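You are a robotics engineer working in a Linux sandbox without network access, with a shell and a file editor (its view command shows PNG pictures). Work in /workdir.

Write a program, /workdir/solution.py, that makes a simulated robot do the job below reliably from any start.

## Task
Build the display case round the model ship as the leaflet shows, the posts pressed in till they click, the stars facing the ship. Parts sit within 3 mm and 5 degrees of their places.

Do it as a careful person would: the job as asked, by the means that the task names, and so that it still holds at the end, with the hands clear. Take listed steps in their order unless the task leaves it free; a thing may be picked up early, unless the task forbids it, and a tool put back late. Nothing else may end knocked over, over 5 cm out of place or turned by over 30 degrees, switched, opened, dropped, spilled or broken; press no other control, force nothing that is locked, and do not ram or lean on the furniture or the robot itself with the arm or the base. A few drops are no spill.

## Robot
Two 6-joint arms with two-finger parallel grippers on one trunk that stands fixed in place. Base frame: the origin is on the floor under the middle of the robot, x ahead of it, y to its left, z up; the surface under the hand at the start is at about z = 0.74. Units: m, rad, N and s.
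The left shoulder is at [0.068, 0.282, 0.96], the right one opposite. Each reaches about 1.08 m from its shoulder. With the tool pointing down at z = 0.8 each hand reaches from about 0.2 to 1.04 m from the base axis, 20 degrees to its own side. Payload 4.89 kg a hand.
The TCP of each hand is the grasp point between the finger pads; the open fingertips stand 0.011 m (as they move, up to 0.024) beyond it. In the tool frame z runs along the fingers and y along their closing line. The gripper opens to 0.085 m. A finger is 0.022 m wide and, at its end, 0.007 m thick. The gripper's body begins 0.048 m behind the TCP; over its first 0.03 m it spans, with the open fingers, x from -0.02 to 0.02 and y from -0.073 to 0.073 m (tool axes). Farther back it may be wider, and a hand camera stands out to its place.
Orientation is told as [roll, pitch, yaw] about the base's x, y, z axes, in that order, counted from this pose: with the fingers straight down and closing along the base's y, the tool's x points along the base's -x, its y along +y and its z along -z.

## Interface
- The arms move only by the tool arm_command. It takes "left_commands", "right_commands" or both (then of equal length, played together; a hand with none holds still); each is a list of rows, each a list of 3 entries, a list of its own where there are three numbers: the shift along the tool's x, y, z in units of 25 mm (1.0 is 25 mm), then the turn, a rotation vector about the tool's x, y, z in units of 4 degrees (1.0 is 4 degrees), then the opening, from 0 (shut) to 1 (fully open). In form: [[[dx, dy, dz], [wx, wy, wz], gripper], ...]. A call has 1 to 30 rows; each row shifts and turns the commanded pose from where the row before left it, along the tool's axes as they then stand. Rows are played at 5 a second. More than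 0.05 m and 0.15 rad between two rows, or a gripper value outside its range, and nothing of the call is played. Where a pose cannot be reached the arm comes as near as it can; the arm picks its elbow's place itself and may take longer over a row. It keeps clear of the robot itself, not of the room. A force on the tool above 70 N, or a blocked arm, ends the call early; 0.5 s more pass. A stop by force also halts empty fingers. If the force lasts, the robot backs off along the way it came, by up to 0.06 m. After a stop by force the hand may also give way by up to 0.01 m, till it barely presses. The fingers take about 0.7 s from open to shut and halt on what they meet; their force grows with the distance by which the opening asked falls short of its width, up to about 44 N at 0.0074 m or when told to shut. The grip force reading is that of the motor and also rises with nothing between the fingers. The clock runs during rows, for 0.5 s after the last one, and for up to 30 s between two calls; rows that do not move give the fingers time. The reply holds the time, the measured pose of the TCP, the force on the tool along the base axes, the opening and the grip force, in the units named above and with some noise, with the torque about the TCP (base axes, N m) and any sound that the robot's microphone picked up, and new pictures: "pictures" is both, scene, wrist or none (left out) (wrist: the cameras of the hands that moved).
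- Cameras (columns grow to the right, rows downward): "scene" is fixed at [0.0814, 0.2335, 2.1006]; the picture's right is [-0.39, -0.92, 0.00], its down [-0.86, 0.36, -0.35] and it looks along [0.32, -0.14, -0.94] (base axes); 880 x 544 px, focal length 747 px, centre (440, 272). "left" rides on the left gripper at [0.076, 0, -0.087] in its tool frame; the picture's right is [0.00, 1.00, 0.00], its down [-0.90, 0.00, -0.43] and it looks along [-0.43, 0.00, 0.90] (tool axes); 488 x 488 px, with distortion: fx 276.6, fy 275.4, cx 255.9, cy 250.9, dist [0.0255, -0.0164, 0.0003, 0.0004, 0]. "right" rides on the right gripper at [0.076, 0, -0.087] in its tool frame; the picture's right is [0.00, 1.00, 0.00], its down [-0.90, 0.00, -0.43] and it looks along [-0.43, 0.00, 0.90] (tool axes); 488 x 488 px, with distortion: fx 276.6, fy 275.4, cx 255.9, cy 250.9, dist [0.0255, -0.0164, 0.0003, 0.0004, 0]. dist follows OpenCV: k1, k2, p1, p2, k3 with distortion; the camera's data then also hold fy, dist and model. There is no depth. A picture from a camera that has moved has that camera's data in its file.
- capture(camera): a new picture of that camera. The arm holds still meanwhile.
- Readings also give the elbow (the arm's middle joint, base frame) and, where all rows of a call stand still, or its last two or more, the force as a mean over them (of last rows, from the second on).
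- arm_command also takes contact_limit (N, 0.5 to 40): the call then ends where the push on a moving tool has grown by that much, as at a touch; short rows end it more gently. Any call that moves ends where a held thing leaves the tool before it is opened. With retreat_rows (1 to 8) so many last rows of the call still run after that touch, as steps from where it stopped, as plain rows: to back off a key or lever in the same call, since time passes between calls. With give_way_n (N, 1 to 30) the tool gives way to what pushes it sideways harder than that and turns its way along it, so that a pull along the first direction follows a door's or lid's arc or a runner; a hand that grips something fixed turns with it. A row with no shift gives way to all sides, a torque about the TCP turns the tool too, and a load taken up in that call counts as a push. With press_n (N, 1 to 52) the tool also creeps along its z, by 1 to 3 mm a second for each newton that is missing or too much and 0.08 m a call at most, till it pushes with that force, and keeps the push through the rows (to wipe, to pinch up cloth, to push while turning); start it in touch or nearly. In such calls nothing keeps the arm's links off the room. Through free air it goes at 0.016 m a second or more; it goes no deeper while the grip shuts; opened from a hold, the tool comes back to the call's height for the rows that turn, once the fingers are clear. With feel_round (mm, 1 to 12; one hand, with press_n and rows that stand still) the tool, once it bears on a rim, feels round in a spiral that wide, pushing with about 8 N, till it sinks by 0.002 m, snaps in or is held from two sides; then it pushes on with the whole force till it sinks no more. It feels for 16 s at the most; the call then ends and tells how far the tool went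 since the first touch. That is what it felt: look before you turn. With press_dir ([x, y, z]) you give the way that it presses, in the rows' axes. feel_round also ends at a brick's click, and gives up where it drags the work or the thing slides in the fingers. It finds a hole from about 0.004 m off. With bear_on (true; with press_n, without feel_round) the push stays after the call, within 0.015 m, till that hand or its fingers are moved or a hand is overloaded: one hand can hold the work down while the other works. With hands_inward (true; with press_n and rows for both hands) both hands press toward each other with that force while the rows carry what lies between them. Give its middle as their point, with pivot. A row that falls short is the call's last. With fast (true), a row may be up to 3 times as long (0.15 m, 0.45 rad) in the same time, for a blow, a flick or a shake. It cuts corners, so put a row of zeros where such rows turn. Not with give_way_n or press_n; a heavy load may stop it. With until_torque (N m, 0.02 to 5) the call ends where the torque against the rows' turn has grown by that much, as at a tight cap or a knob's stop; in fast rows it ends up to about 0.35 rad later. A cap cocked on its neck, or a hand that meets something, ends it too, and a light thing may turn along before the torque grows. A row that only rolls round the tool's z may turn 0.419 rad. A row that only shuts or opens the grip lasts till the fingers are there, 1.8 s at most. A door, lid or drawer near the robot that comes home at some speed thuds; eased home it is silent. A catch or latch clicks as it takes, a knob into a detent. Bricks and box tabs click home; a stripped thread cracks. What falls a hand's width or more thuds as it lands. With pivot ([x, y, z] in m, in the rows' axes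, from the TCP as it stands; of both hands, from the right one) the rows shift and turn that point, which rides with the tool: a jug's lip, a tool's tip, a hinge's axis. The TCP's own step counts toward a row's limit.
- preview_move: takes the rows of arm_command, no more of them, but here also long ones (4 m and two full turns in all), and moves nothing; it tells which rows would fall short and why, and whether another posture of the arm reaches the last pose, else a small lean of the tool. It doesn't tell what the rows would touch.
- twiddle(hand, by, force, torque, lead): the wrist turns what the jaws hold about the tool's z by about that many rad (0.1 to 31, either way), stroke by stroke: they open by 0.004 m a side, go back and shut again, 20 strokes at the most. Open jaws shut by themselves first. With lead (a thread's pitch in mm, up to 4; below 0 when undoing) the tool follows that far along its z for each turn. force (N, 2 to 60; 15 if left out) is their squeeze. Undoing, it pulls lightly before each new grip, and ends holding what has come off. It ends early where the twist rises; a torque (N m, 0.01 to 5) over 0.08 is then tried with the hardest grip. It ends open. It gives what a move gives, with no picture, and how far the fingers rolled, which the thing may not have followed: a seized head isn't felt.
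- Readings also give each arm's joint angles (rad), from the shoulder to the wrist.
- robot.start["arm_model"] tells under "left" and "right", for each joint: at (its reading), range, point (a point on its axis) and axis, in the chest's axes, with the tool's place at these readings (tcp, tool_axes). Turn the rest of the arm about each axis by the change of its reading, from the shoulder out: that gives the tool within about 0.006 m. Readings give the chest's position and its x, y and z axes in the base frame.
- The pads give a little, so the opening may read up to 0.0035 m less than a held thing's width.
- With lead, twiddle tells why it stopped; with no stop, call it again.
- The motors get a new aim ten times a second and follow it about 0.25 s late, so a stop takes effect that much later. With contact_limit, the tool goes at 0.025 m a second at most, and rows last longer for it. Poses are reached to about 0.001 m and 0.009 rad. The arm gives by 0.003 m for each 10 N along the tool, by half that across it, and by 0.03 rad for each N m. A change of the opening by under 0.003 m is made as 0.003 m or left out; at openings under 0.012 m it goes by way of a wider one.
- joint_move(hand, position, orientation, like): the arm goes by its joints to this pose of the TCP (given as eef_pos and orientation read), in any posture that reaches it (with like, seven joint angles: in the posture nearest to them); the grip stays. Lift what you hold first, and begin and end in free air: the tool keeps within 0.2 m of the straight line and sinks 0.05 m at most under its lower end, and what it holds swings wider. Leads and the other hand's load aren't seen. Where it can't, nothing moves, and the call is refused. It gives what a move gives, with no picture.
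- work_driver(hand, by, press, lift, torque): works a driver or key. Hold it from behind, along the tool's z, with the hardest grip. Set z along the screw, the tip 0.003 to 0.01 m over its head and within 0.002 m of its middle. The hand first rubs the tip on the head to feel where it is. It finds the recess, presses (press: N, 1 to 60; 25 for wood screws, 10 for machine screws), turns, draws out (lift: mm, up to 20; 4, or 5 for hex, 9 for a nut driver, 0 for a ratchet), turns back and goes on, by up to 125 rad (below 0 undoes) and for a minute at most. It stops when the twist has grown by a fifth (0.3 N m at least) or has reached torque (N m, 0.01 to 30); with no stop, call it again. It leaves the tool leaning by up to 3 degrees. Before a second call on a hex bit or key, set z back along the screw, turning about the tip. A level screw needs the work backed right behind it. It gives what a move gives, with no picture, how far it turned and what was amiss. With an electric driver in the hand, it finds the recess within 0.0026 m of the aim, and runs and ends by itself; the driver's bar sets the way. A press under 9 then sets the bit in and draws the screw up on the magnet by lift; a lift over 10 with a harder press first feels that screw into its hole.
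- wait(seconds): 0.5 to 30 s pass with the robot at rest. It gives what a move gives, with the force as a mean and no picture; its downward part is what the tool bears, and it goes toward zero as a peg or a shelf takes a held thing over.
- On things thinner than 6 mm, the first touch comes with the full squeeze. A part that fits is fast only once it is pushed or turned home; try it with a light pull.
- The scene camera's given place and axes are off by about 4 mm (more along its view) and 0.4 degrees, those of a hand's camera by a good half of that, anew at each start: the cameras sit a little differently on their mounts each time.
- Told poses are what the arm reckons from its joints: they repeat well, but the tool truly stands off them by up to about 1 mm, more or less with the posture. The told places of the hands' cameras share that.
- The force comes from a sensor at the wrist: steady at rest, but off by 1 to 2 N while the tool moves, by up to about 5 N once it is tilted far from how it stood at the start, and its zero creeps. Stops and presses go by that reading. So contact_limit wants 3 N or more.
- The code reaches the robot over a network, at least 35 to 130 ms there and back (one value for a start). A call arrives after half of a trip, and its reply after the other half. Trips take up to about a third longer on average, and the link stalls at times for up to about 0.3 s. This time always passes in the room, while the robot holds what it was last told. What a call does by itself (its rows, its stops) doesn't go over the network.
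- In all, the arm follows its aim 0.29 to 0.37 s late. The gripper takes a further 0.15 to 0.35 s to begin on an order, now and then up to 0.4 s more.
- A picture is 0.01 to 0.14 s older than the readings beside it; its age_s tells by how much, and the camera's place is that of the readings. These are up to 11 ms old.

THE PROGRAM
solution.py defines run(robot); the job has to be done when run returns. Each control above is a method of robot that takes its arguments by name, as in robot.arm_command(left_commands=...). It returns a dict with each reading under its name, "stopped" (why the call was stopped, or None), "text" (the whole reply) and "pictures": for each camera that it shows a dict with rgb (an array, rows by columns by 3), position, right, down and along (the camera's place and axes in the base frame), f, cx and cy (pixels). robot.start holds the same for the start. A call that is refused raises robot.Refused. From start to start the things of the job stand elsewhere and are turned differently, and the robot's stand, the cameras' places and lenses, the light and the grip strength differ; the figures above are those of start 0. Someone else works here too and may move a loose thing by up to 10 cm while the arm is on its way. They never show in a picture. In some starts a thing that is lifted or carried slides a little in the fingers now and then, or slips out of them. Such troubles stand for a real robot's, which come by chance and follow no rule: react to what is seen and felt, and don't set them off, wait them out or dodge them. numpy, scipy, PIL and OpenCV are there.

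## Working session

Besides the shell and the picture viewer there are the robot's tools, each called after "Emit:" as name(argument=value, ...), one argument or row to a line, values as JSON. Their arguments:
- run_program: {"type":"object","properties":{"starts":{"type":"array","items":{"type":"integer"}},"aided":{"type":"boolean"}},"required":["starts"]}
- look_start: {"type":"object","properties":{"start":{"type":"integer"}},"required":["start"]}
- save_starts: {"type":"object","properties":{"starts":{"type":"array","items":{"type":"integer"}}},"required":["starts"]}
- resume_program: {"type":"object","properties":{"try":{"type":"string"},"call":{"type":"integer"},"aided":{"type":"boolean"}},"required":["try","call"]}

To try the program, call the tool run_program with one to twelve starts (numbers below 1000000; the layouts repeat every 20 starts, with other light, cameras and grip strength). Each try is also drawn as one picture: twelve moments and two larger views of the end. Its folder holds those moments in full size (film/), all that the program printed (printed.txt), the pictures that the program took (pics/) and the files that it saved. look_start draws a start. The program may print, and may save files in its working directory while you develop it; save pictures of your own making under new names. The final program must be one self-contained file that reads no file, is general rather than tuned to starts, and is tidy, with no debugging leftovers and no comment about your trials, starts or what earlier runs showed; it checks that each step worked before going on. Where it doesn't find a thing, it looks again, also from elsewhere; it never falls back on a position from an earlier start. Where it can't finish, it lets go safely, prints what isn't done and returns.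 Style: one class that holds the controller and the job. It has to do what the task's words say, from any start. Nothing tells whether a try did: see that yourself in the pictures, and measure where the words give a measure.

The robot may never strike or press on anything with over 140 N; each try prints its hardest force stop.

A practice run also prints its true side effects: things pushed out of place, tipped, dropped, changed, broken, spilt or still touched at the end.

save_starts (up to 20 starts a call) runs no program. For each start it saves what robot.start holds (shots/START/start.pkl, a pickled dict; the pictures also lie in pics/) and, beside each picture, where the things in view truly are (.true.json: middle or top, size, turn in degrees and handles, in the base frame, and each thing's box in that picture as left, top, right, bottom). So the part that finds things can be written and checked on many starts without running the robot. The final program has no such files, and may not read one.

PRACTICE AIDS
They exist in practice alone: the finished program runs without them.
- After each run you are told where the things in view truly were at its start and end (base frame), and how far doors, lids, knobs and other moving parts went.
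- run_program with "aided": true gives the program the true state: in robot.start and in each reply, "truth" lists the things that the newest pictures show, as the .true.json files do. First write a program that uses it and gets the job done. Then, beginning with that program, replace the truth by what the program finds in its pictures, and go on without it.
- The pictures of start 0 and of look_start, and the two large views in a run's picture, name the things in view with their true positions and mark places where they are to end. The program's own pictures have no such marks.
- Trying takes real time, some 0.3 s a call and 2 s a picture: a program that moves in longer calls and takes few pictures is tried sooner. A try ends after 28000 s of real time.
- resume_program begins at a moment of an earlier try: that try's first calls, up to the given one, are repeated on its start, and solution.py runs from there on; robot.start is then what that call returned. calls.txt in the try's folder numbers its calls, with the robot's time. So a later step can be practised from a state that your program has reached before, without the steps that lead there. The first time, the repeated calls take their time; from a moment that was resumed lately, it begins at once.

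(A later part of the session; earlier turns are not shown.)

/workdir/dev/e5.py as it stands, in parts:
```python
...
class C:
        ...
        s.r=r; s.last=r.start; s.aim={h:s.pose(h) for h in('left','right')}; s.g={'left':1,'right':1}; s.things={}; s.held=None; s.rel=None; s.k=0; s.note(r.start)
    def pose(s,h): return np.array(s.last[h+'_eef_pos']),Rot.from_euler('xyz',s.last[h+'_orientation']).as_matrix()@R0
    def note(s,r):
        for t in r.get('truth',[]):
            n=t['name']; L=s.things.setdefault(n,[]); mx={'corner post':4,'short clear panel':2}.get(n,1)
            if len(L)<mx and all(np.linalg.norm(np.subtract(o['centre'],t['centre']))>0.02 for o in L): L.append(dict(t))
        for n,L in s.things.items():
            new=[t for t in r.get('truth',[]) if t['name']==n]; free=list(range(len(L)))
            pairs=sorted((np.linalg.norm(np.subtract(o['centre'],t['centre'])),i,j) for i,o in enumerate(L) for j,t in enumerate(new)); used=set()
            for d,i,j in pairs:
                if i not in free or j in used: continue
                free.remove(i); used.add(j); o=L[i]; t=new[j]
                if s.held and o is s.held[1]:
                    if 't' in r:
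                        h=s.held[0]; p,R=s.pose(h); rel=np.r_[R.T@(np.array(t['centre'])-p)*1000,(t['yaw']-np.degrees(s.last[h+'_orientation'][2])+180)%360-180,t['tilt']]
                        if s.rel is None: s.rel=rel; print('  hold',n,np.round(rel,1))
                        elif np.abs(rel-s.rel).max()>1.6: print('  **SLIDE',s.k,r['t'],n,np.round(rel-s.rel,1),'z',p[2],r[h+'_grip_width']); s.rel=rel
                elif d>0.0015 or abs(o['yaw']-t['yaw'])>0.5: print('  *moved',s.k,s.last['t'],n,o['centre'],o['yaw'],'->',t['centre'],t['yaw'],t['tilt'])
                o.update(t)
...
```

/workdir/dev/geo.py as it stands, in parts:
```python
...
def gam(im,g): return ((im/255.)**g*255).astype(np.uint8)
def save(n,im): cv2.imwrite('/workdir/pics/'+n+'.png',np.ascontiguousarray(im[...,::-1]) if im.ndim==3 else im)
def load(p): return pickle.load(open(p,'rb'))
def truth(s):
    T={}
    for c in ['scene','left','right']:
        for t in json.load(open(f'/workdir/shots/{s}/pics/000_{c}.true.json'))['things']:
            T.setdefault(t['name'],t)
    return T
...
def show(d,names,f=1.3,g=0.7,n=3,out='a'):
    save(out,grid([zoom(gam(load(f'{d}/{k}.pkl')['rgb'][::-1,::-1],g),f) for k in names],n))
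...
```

```bash
cd /workdir && ls runs/003_start0 runs/004_start0 runs/006_start0 | head -120 | tr '\n' ' '; cat runs/008_start7/printed.txt | cut -c1-200 | head -80
```

```text
runs/003_start0: calls.txt cover.pkl cover.png film film.png leaf_all.pkl leaf_all.png leaf_b0.pkl leaf_b0.png leaf_b1.pkl leaf_b1.png leaf_b2.pkl leaf_b2.png leaf_b3.pkl leaf_b3.png leaf_t0.pkl leaf_t0.png leaf_t1.pkl leaf_t1.png leaf_t2.pkl leaf_t2.png leaf_t3.pkl leaf_t3.png panels.pkl panels.png pics plinth.pkl plinth.png posts.pkl posts.png printed.txt ship.pkl ship.png solution.py  runs/004_start0: calls.txt film film.png pics pl0.pkl pl0.png pl1.pkl pl1.png pl2.pkl pl2.png pl3.pkl pl3.png pl4.pkl pl4.png pl_front.pkl pl_front.png post_held0.pkl post_held0.png post_held1.pkl post_held1.png post_pre.pkl post_pre.png post_side0.pkl post_side0.png post_side1.pkl post_side1.png post_top.pkl post_top.png printed.txt ship0.pkl ship0.png ship1.pkl ship1.png ship2.pkl ship2.png ship3.pkl ship3.png ship4.pkl ship4.png ship_side.pkl ship_side.png ship_under.pkl ship_under.png solution.py  runs/006_start0: calls.txt cover_done.pkl cover_done.png cover_held.pkl cover_held.png cover_over.pkl cover_over.png cover_pre.pkl cover_pre.png film film.png panel_held0.pkl panel_held0.png panel_held1.pkl panel_held1.png panel_held2.pkl panel_held2.png panel_held3.pkl panel_held3.png panel_over0.pkl panel_over0.png panel_over1.pkl panel_over1.png panel_over2.pkl panel_over2.png panel_over3.pkl panel_over3.png panel_pre0.pkl panel_pre0.png panel_pre1.pkl panel_pre1.png panel_pre2.pkl panel_pre2.png panel_pre3.pkl panel_pre3.png panels_done.pkl panels_done.png   hold model ship [9.40e+00 1.00e-01 2.33e+01 1.80e+02 0.00e+00]
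  grip 0.0157 33.5
  **SLIDE 33 51.7 model ship [   0.6    2.1  112.5 -358.     0. ] z 0.8998 0.0
  **STOP 33 51.7 stopped in row 3 (left hand): the held thing left the tool; the commanded pose is now the measured one [0.6286 0.0987 0.8998] 0.0
  LOST {'name': 'model ship', 'centre': [0.62, 0.093, 0.764], 'size': [0.096, 0.08, 0.03], 'yaw': -132.0, 'tilt': 0, 'foot_top_z': [0.749, 0.78]}
  hold corner post [ -0.5   0.1  36.4 -89.9   0. ]
  grip 0.016 33.5
  press 8 [0.8292 0.0862 0.8546] [-0.8, 0.1, 7.7] [0.08, 0.14, 0.01]
  press 14 [0.8292 0.0861 0.8545] [-1.9, 0.5, 13.4] [0.12, 0.22, 0.0]
  press 20 [0.8297 0.0858 0.8543] [-2.7, 0.9, 20.2] [0.13, 0.27, 0.02]
  press 28 [0.83   0.0855 0.854 ] [-1.5, 1.2, 26.8] [0.15, 0.21, 0.02]
  **SLIDE 55 78.8 corner post [ 0.6 -0.1 -7.9  0.   0. ] z 0.8455 0.016
  heard 55 78.8 snap
  press 36 [0.83   0.086  0.8455] [-2.4, 1.0, 21.2] [0.17, 0.04, -0.01]
  **SLIDE 57 81.0 corner post [-0.2  0.1 -2.4 -0.1  0. ] z 0.8431 0.0381
  PLACED corner post [0.829, 0.086, 0.817] -90.0 0 tcp [0.8289 0.086  0.8431]
  hold corner post [  0.2  -0.2  35.6 -90.    0. ]
  grip 0.016 33.7
  press 8 [0.7171 0.0859 0.8537] [0.9, 0.1, 6.0] [-0.02, -0.02, 0.02]
  press 14 [0.7175 0.0862 0.8536] [-1.4, -1.1, 13.0] [-0.07, 0.15, 0.0]
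  press 20 [0.7177 0.0864 0.8538] [-2.7, -2.2, 20.2] [-0.14, 0.22, 0.02]
  heard 79 111.6 snap
  press 28 [0.7171 0.086  0.8527] [-3.3, -3.5, 26.4] [-0.13, 0.19, 0.02]
  **SLIDE 81 114.0 corner post [ 0.2  0.4 -1.6  0.   0. ] z 0.851 0.0381
  PLACED corner post [0.717, 0.086, 0.817] -90.0 0 tcp [0.7173 0.0857 0.851 ]
  hold corner post [  0.1  -0.5  37.  -90.    0. ]
  grip 0.016 33.5
  press 8 [ 0.8294 -0.0865  0.8541] [-0.8, -0.3, 7.4] [-0.05, 0.09, 0.01]
  press 14 [ 0.8295 -0.0864  0.854 ] [-2.4, -0.9, 14.7] [-0.08, 0.23, 0.02]
  press 20 [ 0.8299 -0.0862  0.8539] [-2.6, -1.2, 19.9] [-0.1, 0.27, 0.03]
  press 28 [ 0.8301 -0.0861  0.8536] [-1.6, -1.2, 26.4] [-0.1, 0.18, 0.02]
  **SLIDE 103 143.0 corner post [  1.6   0.6 -14.4   0.    0. ] z 0.8396 0.016
  heard 103 143.0 snap
  press 36 [ 0.8306 -0.0862  0.8396] [-0.9, -0.7, 20.3] [-0.11, 0.12, 0.03]
  PLACED corner post [0.829, -0.086, 0.817] -90.0 0 tcp [ 0.8304 -0.0862  0.8396]
  hold corner post [ -0.5  -0.2  36.3 -89.9   0. ]
  grip 0.016 34.1
  **SLIDE 116 160.9 corner post [  3.8  -0.7 156.5 164.9  91. ] z 0.9747 0.0
  heard 116 160.9 thud
  **STOP 116 160.9 stopped in row 7 (right hand): the held thing left the tool; the commanded pose is now the measured one [ 0.7164 -0.0857  0.9747] 0.0
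  *moved 117 162.5 corner post [0.711, -0.088, 0.782] 75.0 -> [0.71, -0.121, 0.774] -90.0 68
  LOST {'name': 'corner post', 'centre': [0.71, -0.121, 0.774], 'size': [0.016, 0.016, 0.113], 'yaw': -90.0, 'tilt': 68, 'foot_top_z': [0.746, 0.802]}
  off [-1.3 -1.7 -2.7] [0.6, -0.9, 0.0]
  hold starry panel [ 0.4  0.2 41.6  0.1  0. ]
  grip 0.0028 29.2
  off [0.7 0.6 1.9] [0.0, -1.2, 0.9]
  depth 0.0012000000000000899 [-0.5, 0.1, 1.3]
  PLACED starry panel [0.829, -0.001, 0.818] -90.0 0 tcp [ 8.295e-01 -2.000e-04  8.597e-01]
  hold short clear panel [-0.2 -0.1 40.5  0.3  0. ]
  grip 0.0028 28.8
  off [-1.8 -0.2  0.9] [0.7, -0.8, -0.1]
  depth 0.000300000000000078 [-0.3, -0.5, 1.2]
  PLACED short clear panel [0.773, -0.086, 0.818] 0.0 0 tcp [ 0.7733 -0.0859  0.8588]
  hold short clear panel [ 0.4 -0.3 41.1 -0.3  0. ]
  grip 0.0028 28.8
  depth 0.000500000000000056 [0.1, -1.1, 1.3]
  PLACED short clear panel [0.773, 0.086, 0.818] 0.0 0 tcp [0.7733 0.0861 0.859 ]
  hold long clear panel [ 0.3  0.4 40.8  0.2  0. ]
  grip 0.0028 28.3
  **SLIDE 183 256.8 long clear panel [ 0.2 -0.4  2.5  0.   0. ] z 0.9683 0.0028
  *moved 187 264.4 corner post [0.71, -0.121, 0.774] -90.0 -> [0.71, -0.129, 0.772] -90.0 71
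  depth 0.0027000000000000357 [-0.7, -0.6, 0.7]
  press 6 [0.7174 0.     0.8611] [-1.9, 0.0, 6.6] [0.06, -0.06, 0.03]
  PLACED long clear panel [0.717, 0.0, 0.818] -90.0 0 tcp [ 7.172e-01 -1.000e-04  8.617e-01]
  hold clear cover [ -0.3   0.1  16.6 -90.    0. ]
  grip 0.0221 33.7
  depth 0.000500000000000056
  press 5 [0.7731 0.     0.894 ] [-0.2, 0.1, 3.3] [-0.05, 0.03, 0.01]
  PLACED clear cover [0.773, 0.0, 0.877] -90.0 0 tcp [ 7.730e-01 -1.000e-04  8.943e-01]
```

```bash
cd /workdir/dev && python -c "
from geo import *
for s in (18,19):
    T=truth(s); print(s,T.get('black plinth'),T.get('model ship'))
T=truth(0)
for k,v in T.items(): print(k,v)
d=load('../shots/0/start.pkl'); print(d['arm_model']['left']); print({k:v for k,v in d['pictures']['left'].items() if k!='rgb'})
show('../runs/004_start0',['pl_front','post_side0','post_top','ship_side','ship_under','ship2'],f=1.2,n=3,out='a')
"
```

```text
18 {'name': 'black plinth', 'centre': [0.773, 0.0, 0.774], 'size': [0.204, 0.144, 0.051], 'yaw': -90.0, 'tilt': 0, 'foot_top_z': [0.749, 0.8], 'box': [415, 183, 557, 285]} {'name': 'model ship', 'centre': [0.736, 0.381, 0.764], 'size': [0.096, 0.08, 0.03], 'yaw': -20.0, 'tilt': 0, 'foot_top_z': [0.749, 0.78], 'box': [192, 218, 261, 286]}
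19 {'name': 'black plinth', 'centre': [0.623, 0.0, 0.774], 'size': [0.204, 0.144, 0.051], 'yaw': -90.0, 'tilt': 0, 'foot_top_z': [0.749, 0.8], 'box': [381, 290, 510, 368]} {'name': 'model ship', 'centre': [0.694, 0.433, 0.763], 'size': [0.096, 0.08, 0.03], 'yaw': -48.0, 'tilt': 7, 'foot_top_z': [0.74, 0.786], 'box': [332, 234, 378, 253]}
model ship {'name': 'model ship', 'centre': [0.506, 0.368, 0.764], 'size': [0.096, 0.08, 0.03], 'yaw': -177.0, 'tilt': 0, 'foot_top_z': [0.749, 0.78], 'box': [247, 328, 301, 386]}
short clear panel {'name': 'short clear panel', 'centre': [0.553, 0.225, 0.794], 'size': [0.104, 0.003, 0.09], 'yaw': -90.0, 'tilt': 0, 'foot_top_z': [0.749, 0.839], 'box': [309, 284, 367, 319]}
long clear panel {'name': 'long clear panel', 'centre': [0.653, 0.225, 0.794], 'size': [0.164, 0.003, 0.09], 'yaw': -90.0, 'tilt': 0, 'foot_top_z': [0.749, 0.839], 'box': [274, 231, 362, 280]}
starry panel {'name': 'starry panel', 'centre': [0.703, 0.225, 0.794], 'size': [0.164, 0.003, 0.09], 'yaw': -90.0, 'tilt': 0, 'foot_top_z': [0.749, 0.839], 'box': [266, 208, 354, 258]}
clear cover {'name': 'clear cover', 'centre': [0.678, -0.25, 0.772], 'size': [0.196, 0.136, 0.026], 'yaw': -90.0, 'tilt': 0, 'foot_top_z': [0.759, 0.785], 'box': [482, 150, 572, 212]}
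corner post {'name': 'corner post', 'centre': [0.528, -0.165, 0.808], 'size': [0.016, 0.016, 0.113], 'yaw': -90.0, 'tilt': 0, 'foot_top_z': [0.752, 0.865], 'box': [528, 220, 546, 249]}
black plinth {'name': 'black plinth', 'centre': [0.623, 0.0, 0.774], 'size': [0.204, 0.144, 0.051], 'yaw': -90.0, 'tilt': 0, 'foot_top_z': [0.749, 0.8], 'box': [374, 183, 499, 286]}
project board {'name': 'project board', 'centre': [0.628, 0.0, 0.756], 'size': [0.84, 0.3, 0.033], 'yaw': -90.0, 'tilt': 0, 'foot_top_z': [0.74, 0.773], 'box': [216, 104, 659, 386]}
leaflet {'name': 'leaflet', 'centre': [0.883, 0.0, 0.873], 'size': [0.42, 0.193, 0.265], 'yaw': -90.0, 'tilt': 0, 'foot_top_z': [0.74, 1.005], 'box': [255, 0, 498, 205]}
{'at': [-0.0576, 0.13387, 0.0, 1.58057, 1.71496, 1.57027, -0.05812], 'range': [[-2.96706, 2.96706], [-1.65806, 1.95477], [0.0, 0.0], [0.03491, 2.86234], [-1.15192, 4.76475], [-2.96706, 2.96706], [-3.05433, 3.05433]], 'point': [[0.06, 0.42, 0.0], [0.068, 0.2822, 0.0], [0.068, 0.2822, 0.0], [0.1171, 0.4163, 0.4212], [0.5044, 0.4386, 0.3651], [0.5117, 0.3118, 0.3651], [0.6116, 0.3176, 0.2651]], 'axis': [[0.0, 0.0, -1.0], [-0.0576, 0.9983, 0.0], [0.0, 0.0, 0.0], [-0.0576, 0.9983, 0.0], [0.0576, -0.9983, 0.0], [0.9983, 0.0576, 0.0005], [-0.0006, 0.0006, 1.0]], 'slides': [False, False, False, False, False, False, False], 'tcp': [0.6117, 0.3175, 0.1231], 'tool_axes': [[-1.0, 0.0005, -0.0006], [0.0005, 1.0, -0.0006], [0.0006, -0.0006, -1.0]]}
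{'position': array([0.5365, 0.3183, 1.1704]), 'right': array([-1.e-04,  1.e+00, -8.e-04]), 'down': array([9.022e-01, 4.000e-04, 4.312e-01]), 'along': array([ 4.312e-01, -6.000e-04, -9.022e-01]), 'f': 276.6, 'cx': 255.9, 'cy': 250.9, 'fy': 275.4, 'dist': array([ 0.0255, -0.0164,  0.0003,  0.0004,  0.    ]), 'model': 'radial', 'age_s': 0.081}
```

View /workdir/pics/a.png

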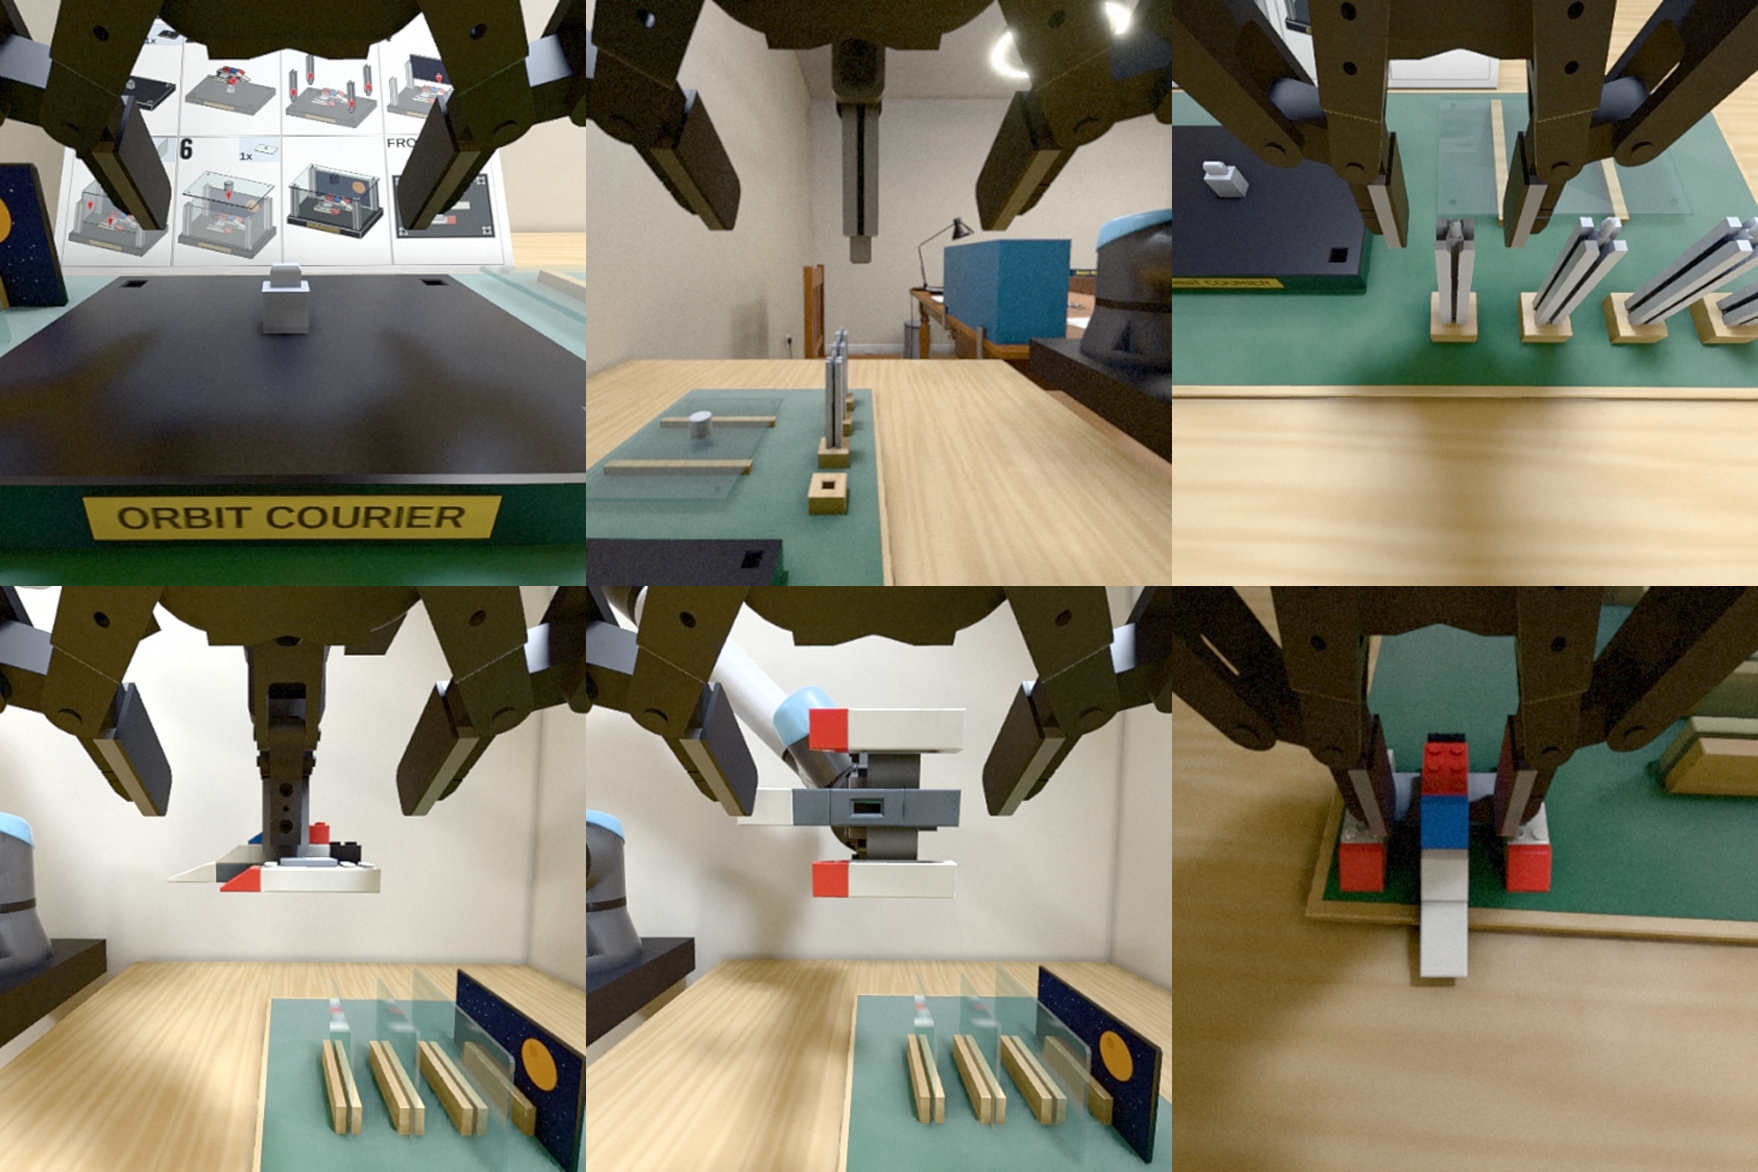

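```bash
cd /workdir/dev && cat > vis.py <<'EOF'
import itertools
import cv2
import numpy as np
from scipy.spatial import ConvexHull
from scipy.spatial.transform import Rotation

MM, DEG = 0.001, np.pi / 180


def pose(x=0.0, y=0.0, z=0.0, yaw=0.0, pitch=0.0, roll=0.0):
    """A 4 x 4 pose from a place (m) and turns (rad) about the fixed x, y and z axes."""
    T = np.eye(4)
    T[:3, :3] = Rotation.from_euler('xyz', [roll, pitch, yaw]).as_matrix()
    T[:3, 3] = x, y, z
    return T


def step(twist):
    """The pose that a shift and a rotation vector make."""
    T = np.eye(4)
    T[:3, :3] = Rotation.from_rotvec(twist[3:]).as_matrix()
    T[:3, 3] = twist[:3]
    return T


def twist_of(T):
    return np.r_[T[:3, 3], Rotation.from_matrix(T[:3, :3]).as_rotvec()]


def apply(T, points):
    return np.asarray(points) @ T[:3, :3].T + T[:3, 3]


def yaw_of(T):
    return np.arctan2(T[1, 0], T[0, 0])


def box(x0, x1, y0, y1, z0, z1):
    return [(x, y, z) for x in (x0, x1) for y in (y0, y1) for z in (z0, z1)]


def prism(outline, y0, y1):
    return [(x, y, z) for x, z in outline for y in (y0, y1)]


def ring(x, y, z, radius, count=12):
    return [(x + radius * np.cos(a), y + radius * np.sin(a), z) for a in np.arange(count) * 2 * np.pi / count]


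def square(x, y, z, half):
    return [(x + half * a, y + half * b, z) for a, b in ((1, 1), (-1, 1), (-1, -1), (1, -1))]


def model(solids=(), clear=(), marks=(), piece=10):
    """Edges, cut into short pieces, and face planes of convex solids given by their corners in mm.

    Clear solids hide nothing and show all their edges; marks are outlines drawn on a top face.
    """
    hulls, edges = [], []
    for corners, opaque in [(c, True) for c in solids] + [(c, False) for c in clear]:
        corners = np.array(corners, float)
        planes = np.unique(ConvexHull(corners).equations.round(5) + 0.0, axis=0)
        on = np.abs(corners @ planes[:, :3].T + planes[:, 3]) < 0.02
        if opaque:
            hulls.append(planes * [1, 1, 1, MM])
        for i, j in itertools.combinations(range(len(planes)), 2):
            ends = corners[on[:, i] & on[:, j]]
            if len(ends) == 2:
                edges.append((*ends, planes[i, :3] * opaque, planes[j, :3] * opaque))
    for outline in marks:
        outline = np.array(outline, float)
        edges += [(a, b, np.zeros(3), np.zeros(3)) for a, b in zip(outline, np.roll(outline, 1, 0))]
    pieces = []
    for a, b, n1, n2 in edges:
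        count = int(np.ceil(np.linalg.norm(b - a) / piece))
        pieces += [((a + (b - a) * (k + 0.5) / count) * MM, (b - a) / count / 2 * MM, n1, n2) for k in range(count)]
    mid, half, n1, n2 = np.array(pieces).transpose(1, 0, 2)
    return dict(hulls=hulls, mid=mid, half=half, n1=n1, n2=n2)


inv = np.linalg.inv


class Vision:
    def __init__(self):
        self.mount = {name: np.eye(4) for name in ('left', 'right', 'scene')}

    def make_view(self, name, picture, tool=None, opening=None):
        told = np.eye(4)
        told[:3] = np.c_[picture['right'], picture['down'], picture['along'], picture['position']]
        u, _, vt = np.linalg.svd(told[:3, :3])
        told[:3, :3] = u @ vt
        view = dict(name=name, told=told, rgb=picture['rgb'].astype(np.float32), tool=tool, screens=[],
                    focal=np.array([picture['f'], picture.get('fy', picture['f'])]),
                    centre=np.array([picture['cx'], picture['cy']]), dist=np.array(picture.get('dist', np.zeros(5))))
        if tool is not None:
            view['screens'].append((self.hand_model(opening), tool))
        return view

    @staticmethod
    def hand_model(opening):
        half = opening / 2 / MM
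        tip = 24.5 - 12.5 * (half / 42.5) ** 2.5
        solids = [box(-22, 22, -45, 45, -100, -46)]
        for s in (1, -1):
            solids.append(box(-12, 12, s * (half - 0.5), s * (half + 9), tip - 40, tip))
            solids.append(box(-12, 12, s * half, s * (half + 9), tip - 6, tip - 6)
                          + box(-15, 15, s * half, s * (half + 27), tip - 38, tip - 38))
            solids.append(box(-20, 20, s * (half - 0.5), s * (half + 32), tip - 38, tip - 38)
                          + box(-20, 20, s * min(half - 1, 20), s * 76, -80, -80))
        return model(solids, piece=100)

    def camera(self, view):
        return view['told'] @ self.mount[view['name']]

    def project(self, view, points):
        local = apply(inv(self.camera(view)), points)
        return self.pixels(view, local)

    @staticmethod
    def pixels(view, local):
        depth = np.maximum(local[..., 2], 0.005)
        x, y = np.clip(local[..., 0] / depth, -1.5, 1.5), np.clip(local[..., 1] / depth, -1.5, 1.5)
        k1, k2, p1, p2, k3 = view['dist']
        r2 = x * x + y * y
        gain = 1 + r2 * (k1 + r2 * (k2 + r2 * k3))
        bent = np.stack([x * gain + 2 * p1 * x * y + p2 * (r2 + 2 * x * x),
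                         y * gain + p1 * (r2 + 2 * y * y) + 2 * p2 * x * y], -1)
        return bent * view['focal'] + view['centre']

    def in_sight(self, view, points, screens, margin=3):
        """Which points are inside the picture and behind none of the screens (model, pose)."""
        uv = self.project(view, points)
        free = np.all((uv > margin) & (uv < np.array(view['rgb'].shape[1::-1]) - 1 - margin), axis=-1)
        eye = self.camera(view)[:3, 3]
        for shape, T in list(screens) + view['screens']:
            local, local_eye = apply(inv(T), points), apply(inv(T), eye)
            for planes in shape['hulls']:
                near, far = local @ planes[:, :3].T + planes[:, 3], planes[:, :3] @ local_eye + planes[:, 3]
                cross = near / np.where(np.abs(near - far) < 1e-9, 1e-9, near - far)
                enter = np.where(near > 0, np.where(far < 0, cross, 2), 0).max(-1)
                leave = np.where((far > 0) & (near <= 0), cross, 1).min(-1)
                free &= enter >= leave
        return free

    def edges(self, view, shape, T, screens, pivot, reach):
        """The model's visible edge pieces: how sharp the picture is across each, and how each moves."""
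        camera = self.camera(view)
        to_eye = apply(inv(T), camera[:3, 3]) - shape['mid']
        to_eye /= np.linalg.norm(to_eye, axis=1, keepdims=True)
        n1, n2 = shape['n1'], shape['n2']
        face1, face2 = (to_eye * n1).sum(1) >= 0, (to_eye * n2).sum(1) >= 0
        keep = np.where((n1 * n2).sum(1) > 0.85, face1 != face2, face1 | face2)
        probe = shape['mid'] + 0.15 * MM * (n1 + n2) + 0.5 * MM * to_eye
        ends = apply(T, probe[keep] + 0.8 * np.array([1, 0, -1])[:, None, None] * shape['half'][keep])
        keep[keep] = self.in_sight(view, ends, [(shape, T), *screens]).all(0)
        local = apply(inv(camera) @ T, shape['mid'][keep])
        along = shape['half'][keep] @ (inv(camera) @ T)[:3, :3].T
        uv = self.pixels(view, local)
        tangent = (self.pixels(view, local + along) - self.pixels(view, local - along)) / 2
        length = np.linalg.norm(tangent, axis=1)
        long_enough = length > 0.8
        keep[keep] = long_enough
        local, uv, tangent, length = (a[long_enough] for a in (local, uv, tangent, length))
        if not len(uv):
            return None
        normal = tangent[:, ::-1] * [1, -1] / length[:, None]
        offsets = np.arange(-reach - 1, reach + 1.1, 0.5)
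        grid = (uv[:, None, None] + np.linspace(-0.8, 0.8, 7)[:, None, None] * tangent[:, None, None]
                + offsets[:, None] * normal[:, None, None]).reshape(len(uv), -1, 2).astype(np.float32)
        colour = cv2.remap(view['rgb'], grid, None, cv2.INTER_LINEAR, borderMode=cv2.BORDER_REPLICATE)
        colour = colour.reshape(len(uv), 7, -1, 3).mean(1)
        slope = (colour[:, 4:] + colour[:, 3:-1] - colour[:, 1:-3] - colour[:, :-4]) / 2
        sharp = np.linalg.norm(slope, axis=-1)
        pull = np.stack([((self.pixels(view, local + 1e-5 * e) - uv) * normal).sum(1) / 1e-5 for e in np.eye(3)], 1)
        to_pivot = inv(pivot) @ camera
        arm, force = apply(to_pivot, local), pull @ to_pivot[:3, :3].T
        moves = np.c_[force, np.cross(arm, force), -pull, -np.cross(local, pull)]
        return dict(sharp=sharp, moves=moves, weight=np.minimum(length / 4, 1), uv=uv, normal=normal,
                    tangent=tangent, index=np.flatnonzero(keep))

    def gather(self, views, shape, T, screens, pivot, reach):
        found = [e for e in (self.edges(v, shape, T, screens, pivot, reach) for v in views) if e]
        return {key: np.concatenate([e[key] for e in found]) for key in found[0]} if found else None

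    @staticmethod
    def peaks(sharp, width):
        """Offset (px) and height of the likeliest sharp step in each profile."""
        middle = (sharp.shape[1] - 1) / 2
        left, here, right = sharp[:, :-2], sharp[:, 1:-1], sharp[:, 2:]
        offset = (np.arange(1, sharp.shape[1] - 1) - middle
                  + 0.5 * (right - left) / np.maximum(2 * here - left - right, 1e-6)) / 2
        is_peak = (here >= left) & (here > right)
        merit = np.where(is_peak, np.sqrt(here) * np.exp(-0.5 * (offset / width) ** 2), 0)
        rows, best = np.arange(len(sharp)), merit.argmax(1)
        found = merit[rows, best] > 0
        return np.where(found, offset[rows, best], 9), np.where(found, here[rows, best], 0)

    def fit(self, shape, guess, views, spread, screens=(), pivot=None, mount_spread=(0,) * 6, faint=12.0):
        """Move a model from its guessed pose till its edges lie on those of the pictures.

        spread: how far it may be off, in mm and degrees along and about the pivot's axes.
        With mount_spread the camera's seat on the hand is fitted as well.
        Returns the pose and the share of the model's visible edges that the pictures bear out.
        """
        sigma = np.r_[spread, mount_spread] * np.tile(np.repeat([MM, DEG], 3), 2)
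        offset = inv(guess) @ (guess if pivot is None else pivot)
        name = views[0]['name']
        T, state, random = guess, np.zeros(12), np.random.default_rng(0)
        for stage in ('search', 'search', 1.5, 1.0, 0.7, 0.7):
            e = self.gather(views, shape, T, screens, T @ offset, 24 if stage == 'search' else 4)
            if e is None:
                return guess, 0.0
            moves = e['moves'] * sigma
            if stage == 'search':
                merit = e['sharp'] / (e['sharp'] + faint) * e['weight'][:, None]
                rows, change = np.arange(len(merit)), np.zeros(12)
                for scale in (1.0, 0.5, 0.25, 0.1) if not state.any() else (0.5, 0.2, 0.08):
                    trials = change + np.r_[np.zeros((1, 12)), random.normal(0, scale, (500, 12))] * (sigma > 0)
                    columns = np.clip(np.rint(2 * trials @ moves.T + 48), 0, 96).astype(int)
                    score = merit[rows, columns].sum(1) / e['weight'].sum() - 0.004 * ((state + trials) ** 2).sum(1)
                    change = trials[score.argmax()]
            else:
                miss, height = self.peaks(e['sharp'], stage)
                weight, change = e['weight'] * height ** 2 / (height ** 2 + faint ** 2), np.zeros(12)
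                for _ in range(5):
                    w = weight / (1 + ((miss - moves @ change) / (0.6 * stage)) ** 2) ** 2 / 0.7 ** 2
                    change = np.linalg.solve(moves.T * w @ moves + np.eye(12), moves.T @ (w * miss) - state)
            state += change
            T = T @ offset @ step((change * sigma)[:6]) @ inv(offset)
            self.mount[name] = self.mount[name] @ step((change * sigma)[6:])
        e = self.gather(views, shape, T, screens, T, 4)
        if e is None:
            return guess, 0.0
        miss, height = self.peaks(e['sharp'], 1.0)
        self.dbg = dict(e, miss=miss, height=height, cov=np.sqrt(np.diag(inv(moves.T * w @ moves + np.eye(12)))) * sigma)
        good = (np.abs(miss) < 1.0) & (height > faint / 2)
        return T, e['weight'] @ good / (e['weight'].sum() + 2)
EOF
cat > tools.py <<'EOF'
from vis import *
import pickle
from geo import save, grid, gam
R0=np.diag([-1.,1.,-1.])
def load(p): return pickle.load(open(p,'rb'))
def tool_of(last,h):
    T=np.eye(4); T[:3,:3]=Rotation.from_euler('xyz',last[h+'_orientation']).as_matrix()@R0; T[:3,3]=last[h+'_eef_pos']; return T
def getview(V,path):
    d=load(path); last=d['last']
    if 'dist' not in d:
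        v=V.make_view('scene',d)
    else:
        h=min(('left','right'),key=lambda h:np.linalg.norm(np.subtract(last[h+'_eef_pos'],d['position'])))
        v=V.make_view(h,d,tool_of(last,h),last[h+'_grip_width'])
    v['truth']=d.get('truth'); return v
def tr(v,name): return [t for t in v['truth'] if t['name']==name]
def overlay(V,v,items,f=2,g=0.7,screens=(),crop=None,res=True,faint=12):
    im=cv2.resize(gam(v['rgb'],g),None,fx=f,fy=f,interpolation=cv2.INTER_CUBIC); allp=[]
    P=lambda p:tuple(np.rint(((p+0.5)*f-0.5)*16).astype(int))
    for shape,T in items:
        e=V.edges(v,shape,T,screens,T,4)
        if e is None: continue
        miss,h=V.peaks(e['sharp'],1.0); allp.append(e['uv'])
        for uv,t,m,hh in zip(e['uv'],e['tangent'],miss,h):
            c=(0,255,0) if abs(m)<0.5 and hh>faint/2 else (255,255,0) if abs(m)<1 and hh>faint/2 else (255,0,255)
            cv2.line(im,P(uv-0.45*t),P(uv+0.45*t),c,1,cv2.LINE_AA,4)
    if crop and allp:
        p=np.concatenate(allp); c=(p.min(0)+p.max(0))/2*f; M=np.float32([[1,0,crop[0]/2-c[0]],[0,1,crop[1]/2-c[1]]]).round()
        im=cv2.warpAffine(im,M,crop)
    return im[::-1,::-1] if v['name']!='scene' else im
def fmt(a): return ' '.join(f'{x:6.2f}' for x in a)
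def tw(T): return twist_of(T)/np.repeat([MM,DEG],3)
EOF
cat > t1.py <<'EOF'
from tools import *
import time
PL=model([box(-72,72,-102,102,-23.5,0),box(-6,6,-9,9,0,18),box(-2.5,2.5,-5.75,5.75,18,27)],marks=[square(56*a,86*b,0,6.1) for a in(1,-1) for b in(1,-1)])
ims=[]
for s in (1,2,7,9,14,16):
  for h in ('left','right'):
    V=Vision(); vs=[getview(V,f'../runs/008_start{s}/cal_{h}{i}.pkl') for i in range(4)]
    t=tr(vs[0],'black plinth')[0]; T0=pose(t['centre'][0],t['centre'][1],0.7725)
    t0=time.time()
    T,q=V.fit(PL,T0,vs,(3,3,0,0,0,1),mount_spread=(2,2,2,.3,.3,.3))
    T,q=V.fit(PL,T,vs,(3,3,0,0.3,0.3,1),mount_spread=(2,2,2,.3,.3,.3))
    print(s,h[0],fmt(tw(inv(T0)@T)),'|',fmt(tw(V.mount[h])),'q %.2f'%q,'rms %.2f'%np.median(np.abs(V.dbg['miss'])),'%.1fs'%(time.time()-t0))
    if s==2 and h=='right': ims=[overlay(V,v,[(PL,T)],f=1.8) for v in vs]
save('a',grid(ims,2))
EOF
python t1.py
```

```text
1 l   0.57   1.88   0.00   0.14  -0.04   0.12 |   1.83   1.01   1.61  -0.25   0.01  -0.04 q 0.90 rms 0.26 0.2s
1 r   0.44   0.61  -0.00   0.04  -0.09   0.02 |  -1.34   0.39  -0.61  -0.27   0.08   0.09 q 0.81 rms 0.39 0.2s
2 l   1.36  -1.05  -0.00  -0.10   0.15  -0.07 |  -2.12  -0.67   0.04  -0.14  -0.19  -0.03 q 0.71 rms 0.47 0.2s
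2 r   1.03  -1.37   0.00   0.02   0.02  -0.09 |  -2.47  -0.38  -2.29  -0.45   0.21   0.17 q 0.85 rms 0.36 0.2s
7 l   0.80  -1.44   0.00   0.00  -0.07  -0.04 |  -2.81  -2.39  -2.10  -0.35   0.08   0.12 q 0.88 rms 0.26 0.2s
7 r   1.78   0.99  -0.00  -0.15  -0.10   0.21 |  -1.44   2.31  -2.42   0.19   0.05   0.09 q 0.34 rms 0.74 0.2s
9 l  -1.13  -0.79  -0.00  -0.03  -0.02   0.19 |   1.22   0.22  -1.07  -0.15  -0.11  -0.07 q 0.90 rms 0.24 0.2s
9 r  -0.78  -0.66   0.00  -0.02  -0.09   0.10 |  -0.52   1.06   4.47  -0.34   0.10   0.08 q 0.83 rms 0.30 0.2s
14 l  -1.06  -0.42   0.00   0.05   0.07  -0.01 |   0.08  -2.17  -2.72  -0.55   0.29   0.13 q 0.84 rms 0.29 0.2s
14 r  -0.21  -0.22  -0.00   0.09  -0.07  -0.19 |   0.76  -2.26   3.65   0.01  -0.07  -0.08 q 0.87 rms 0.28 0.2s
16 l  -1.00  -1.12  -0.00  -0.17  -0.06  -0.01 |  -1.36  -0.05   0.75  -0.47  -0.14  -0.02 q 0.81 rms 0.32 0.2s
16 r  -0.70  -0.89  -0.00  -0.07  -0.07   0.16 |   0.07  -1.19   2.39  -0.27   0.21   0.11 q 0.86 rms 0.29 0.2s
```

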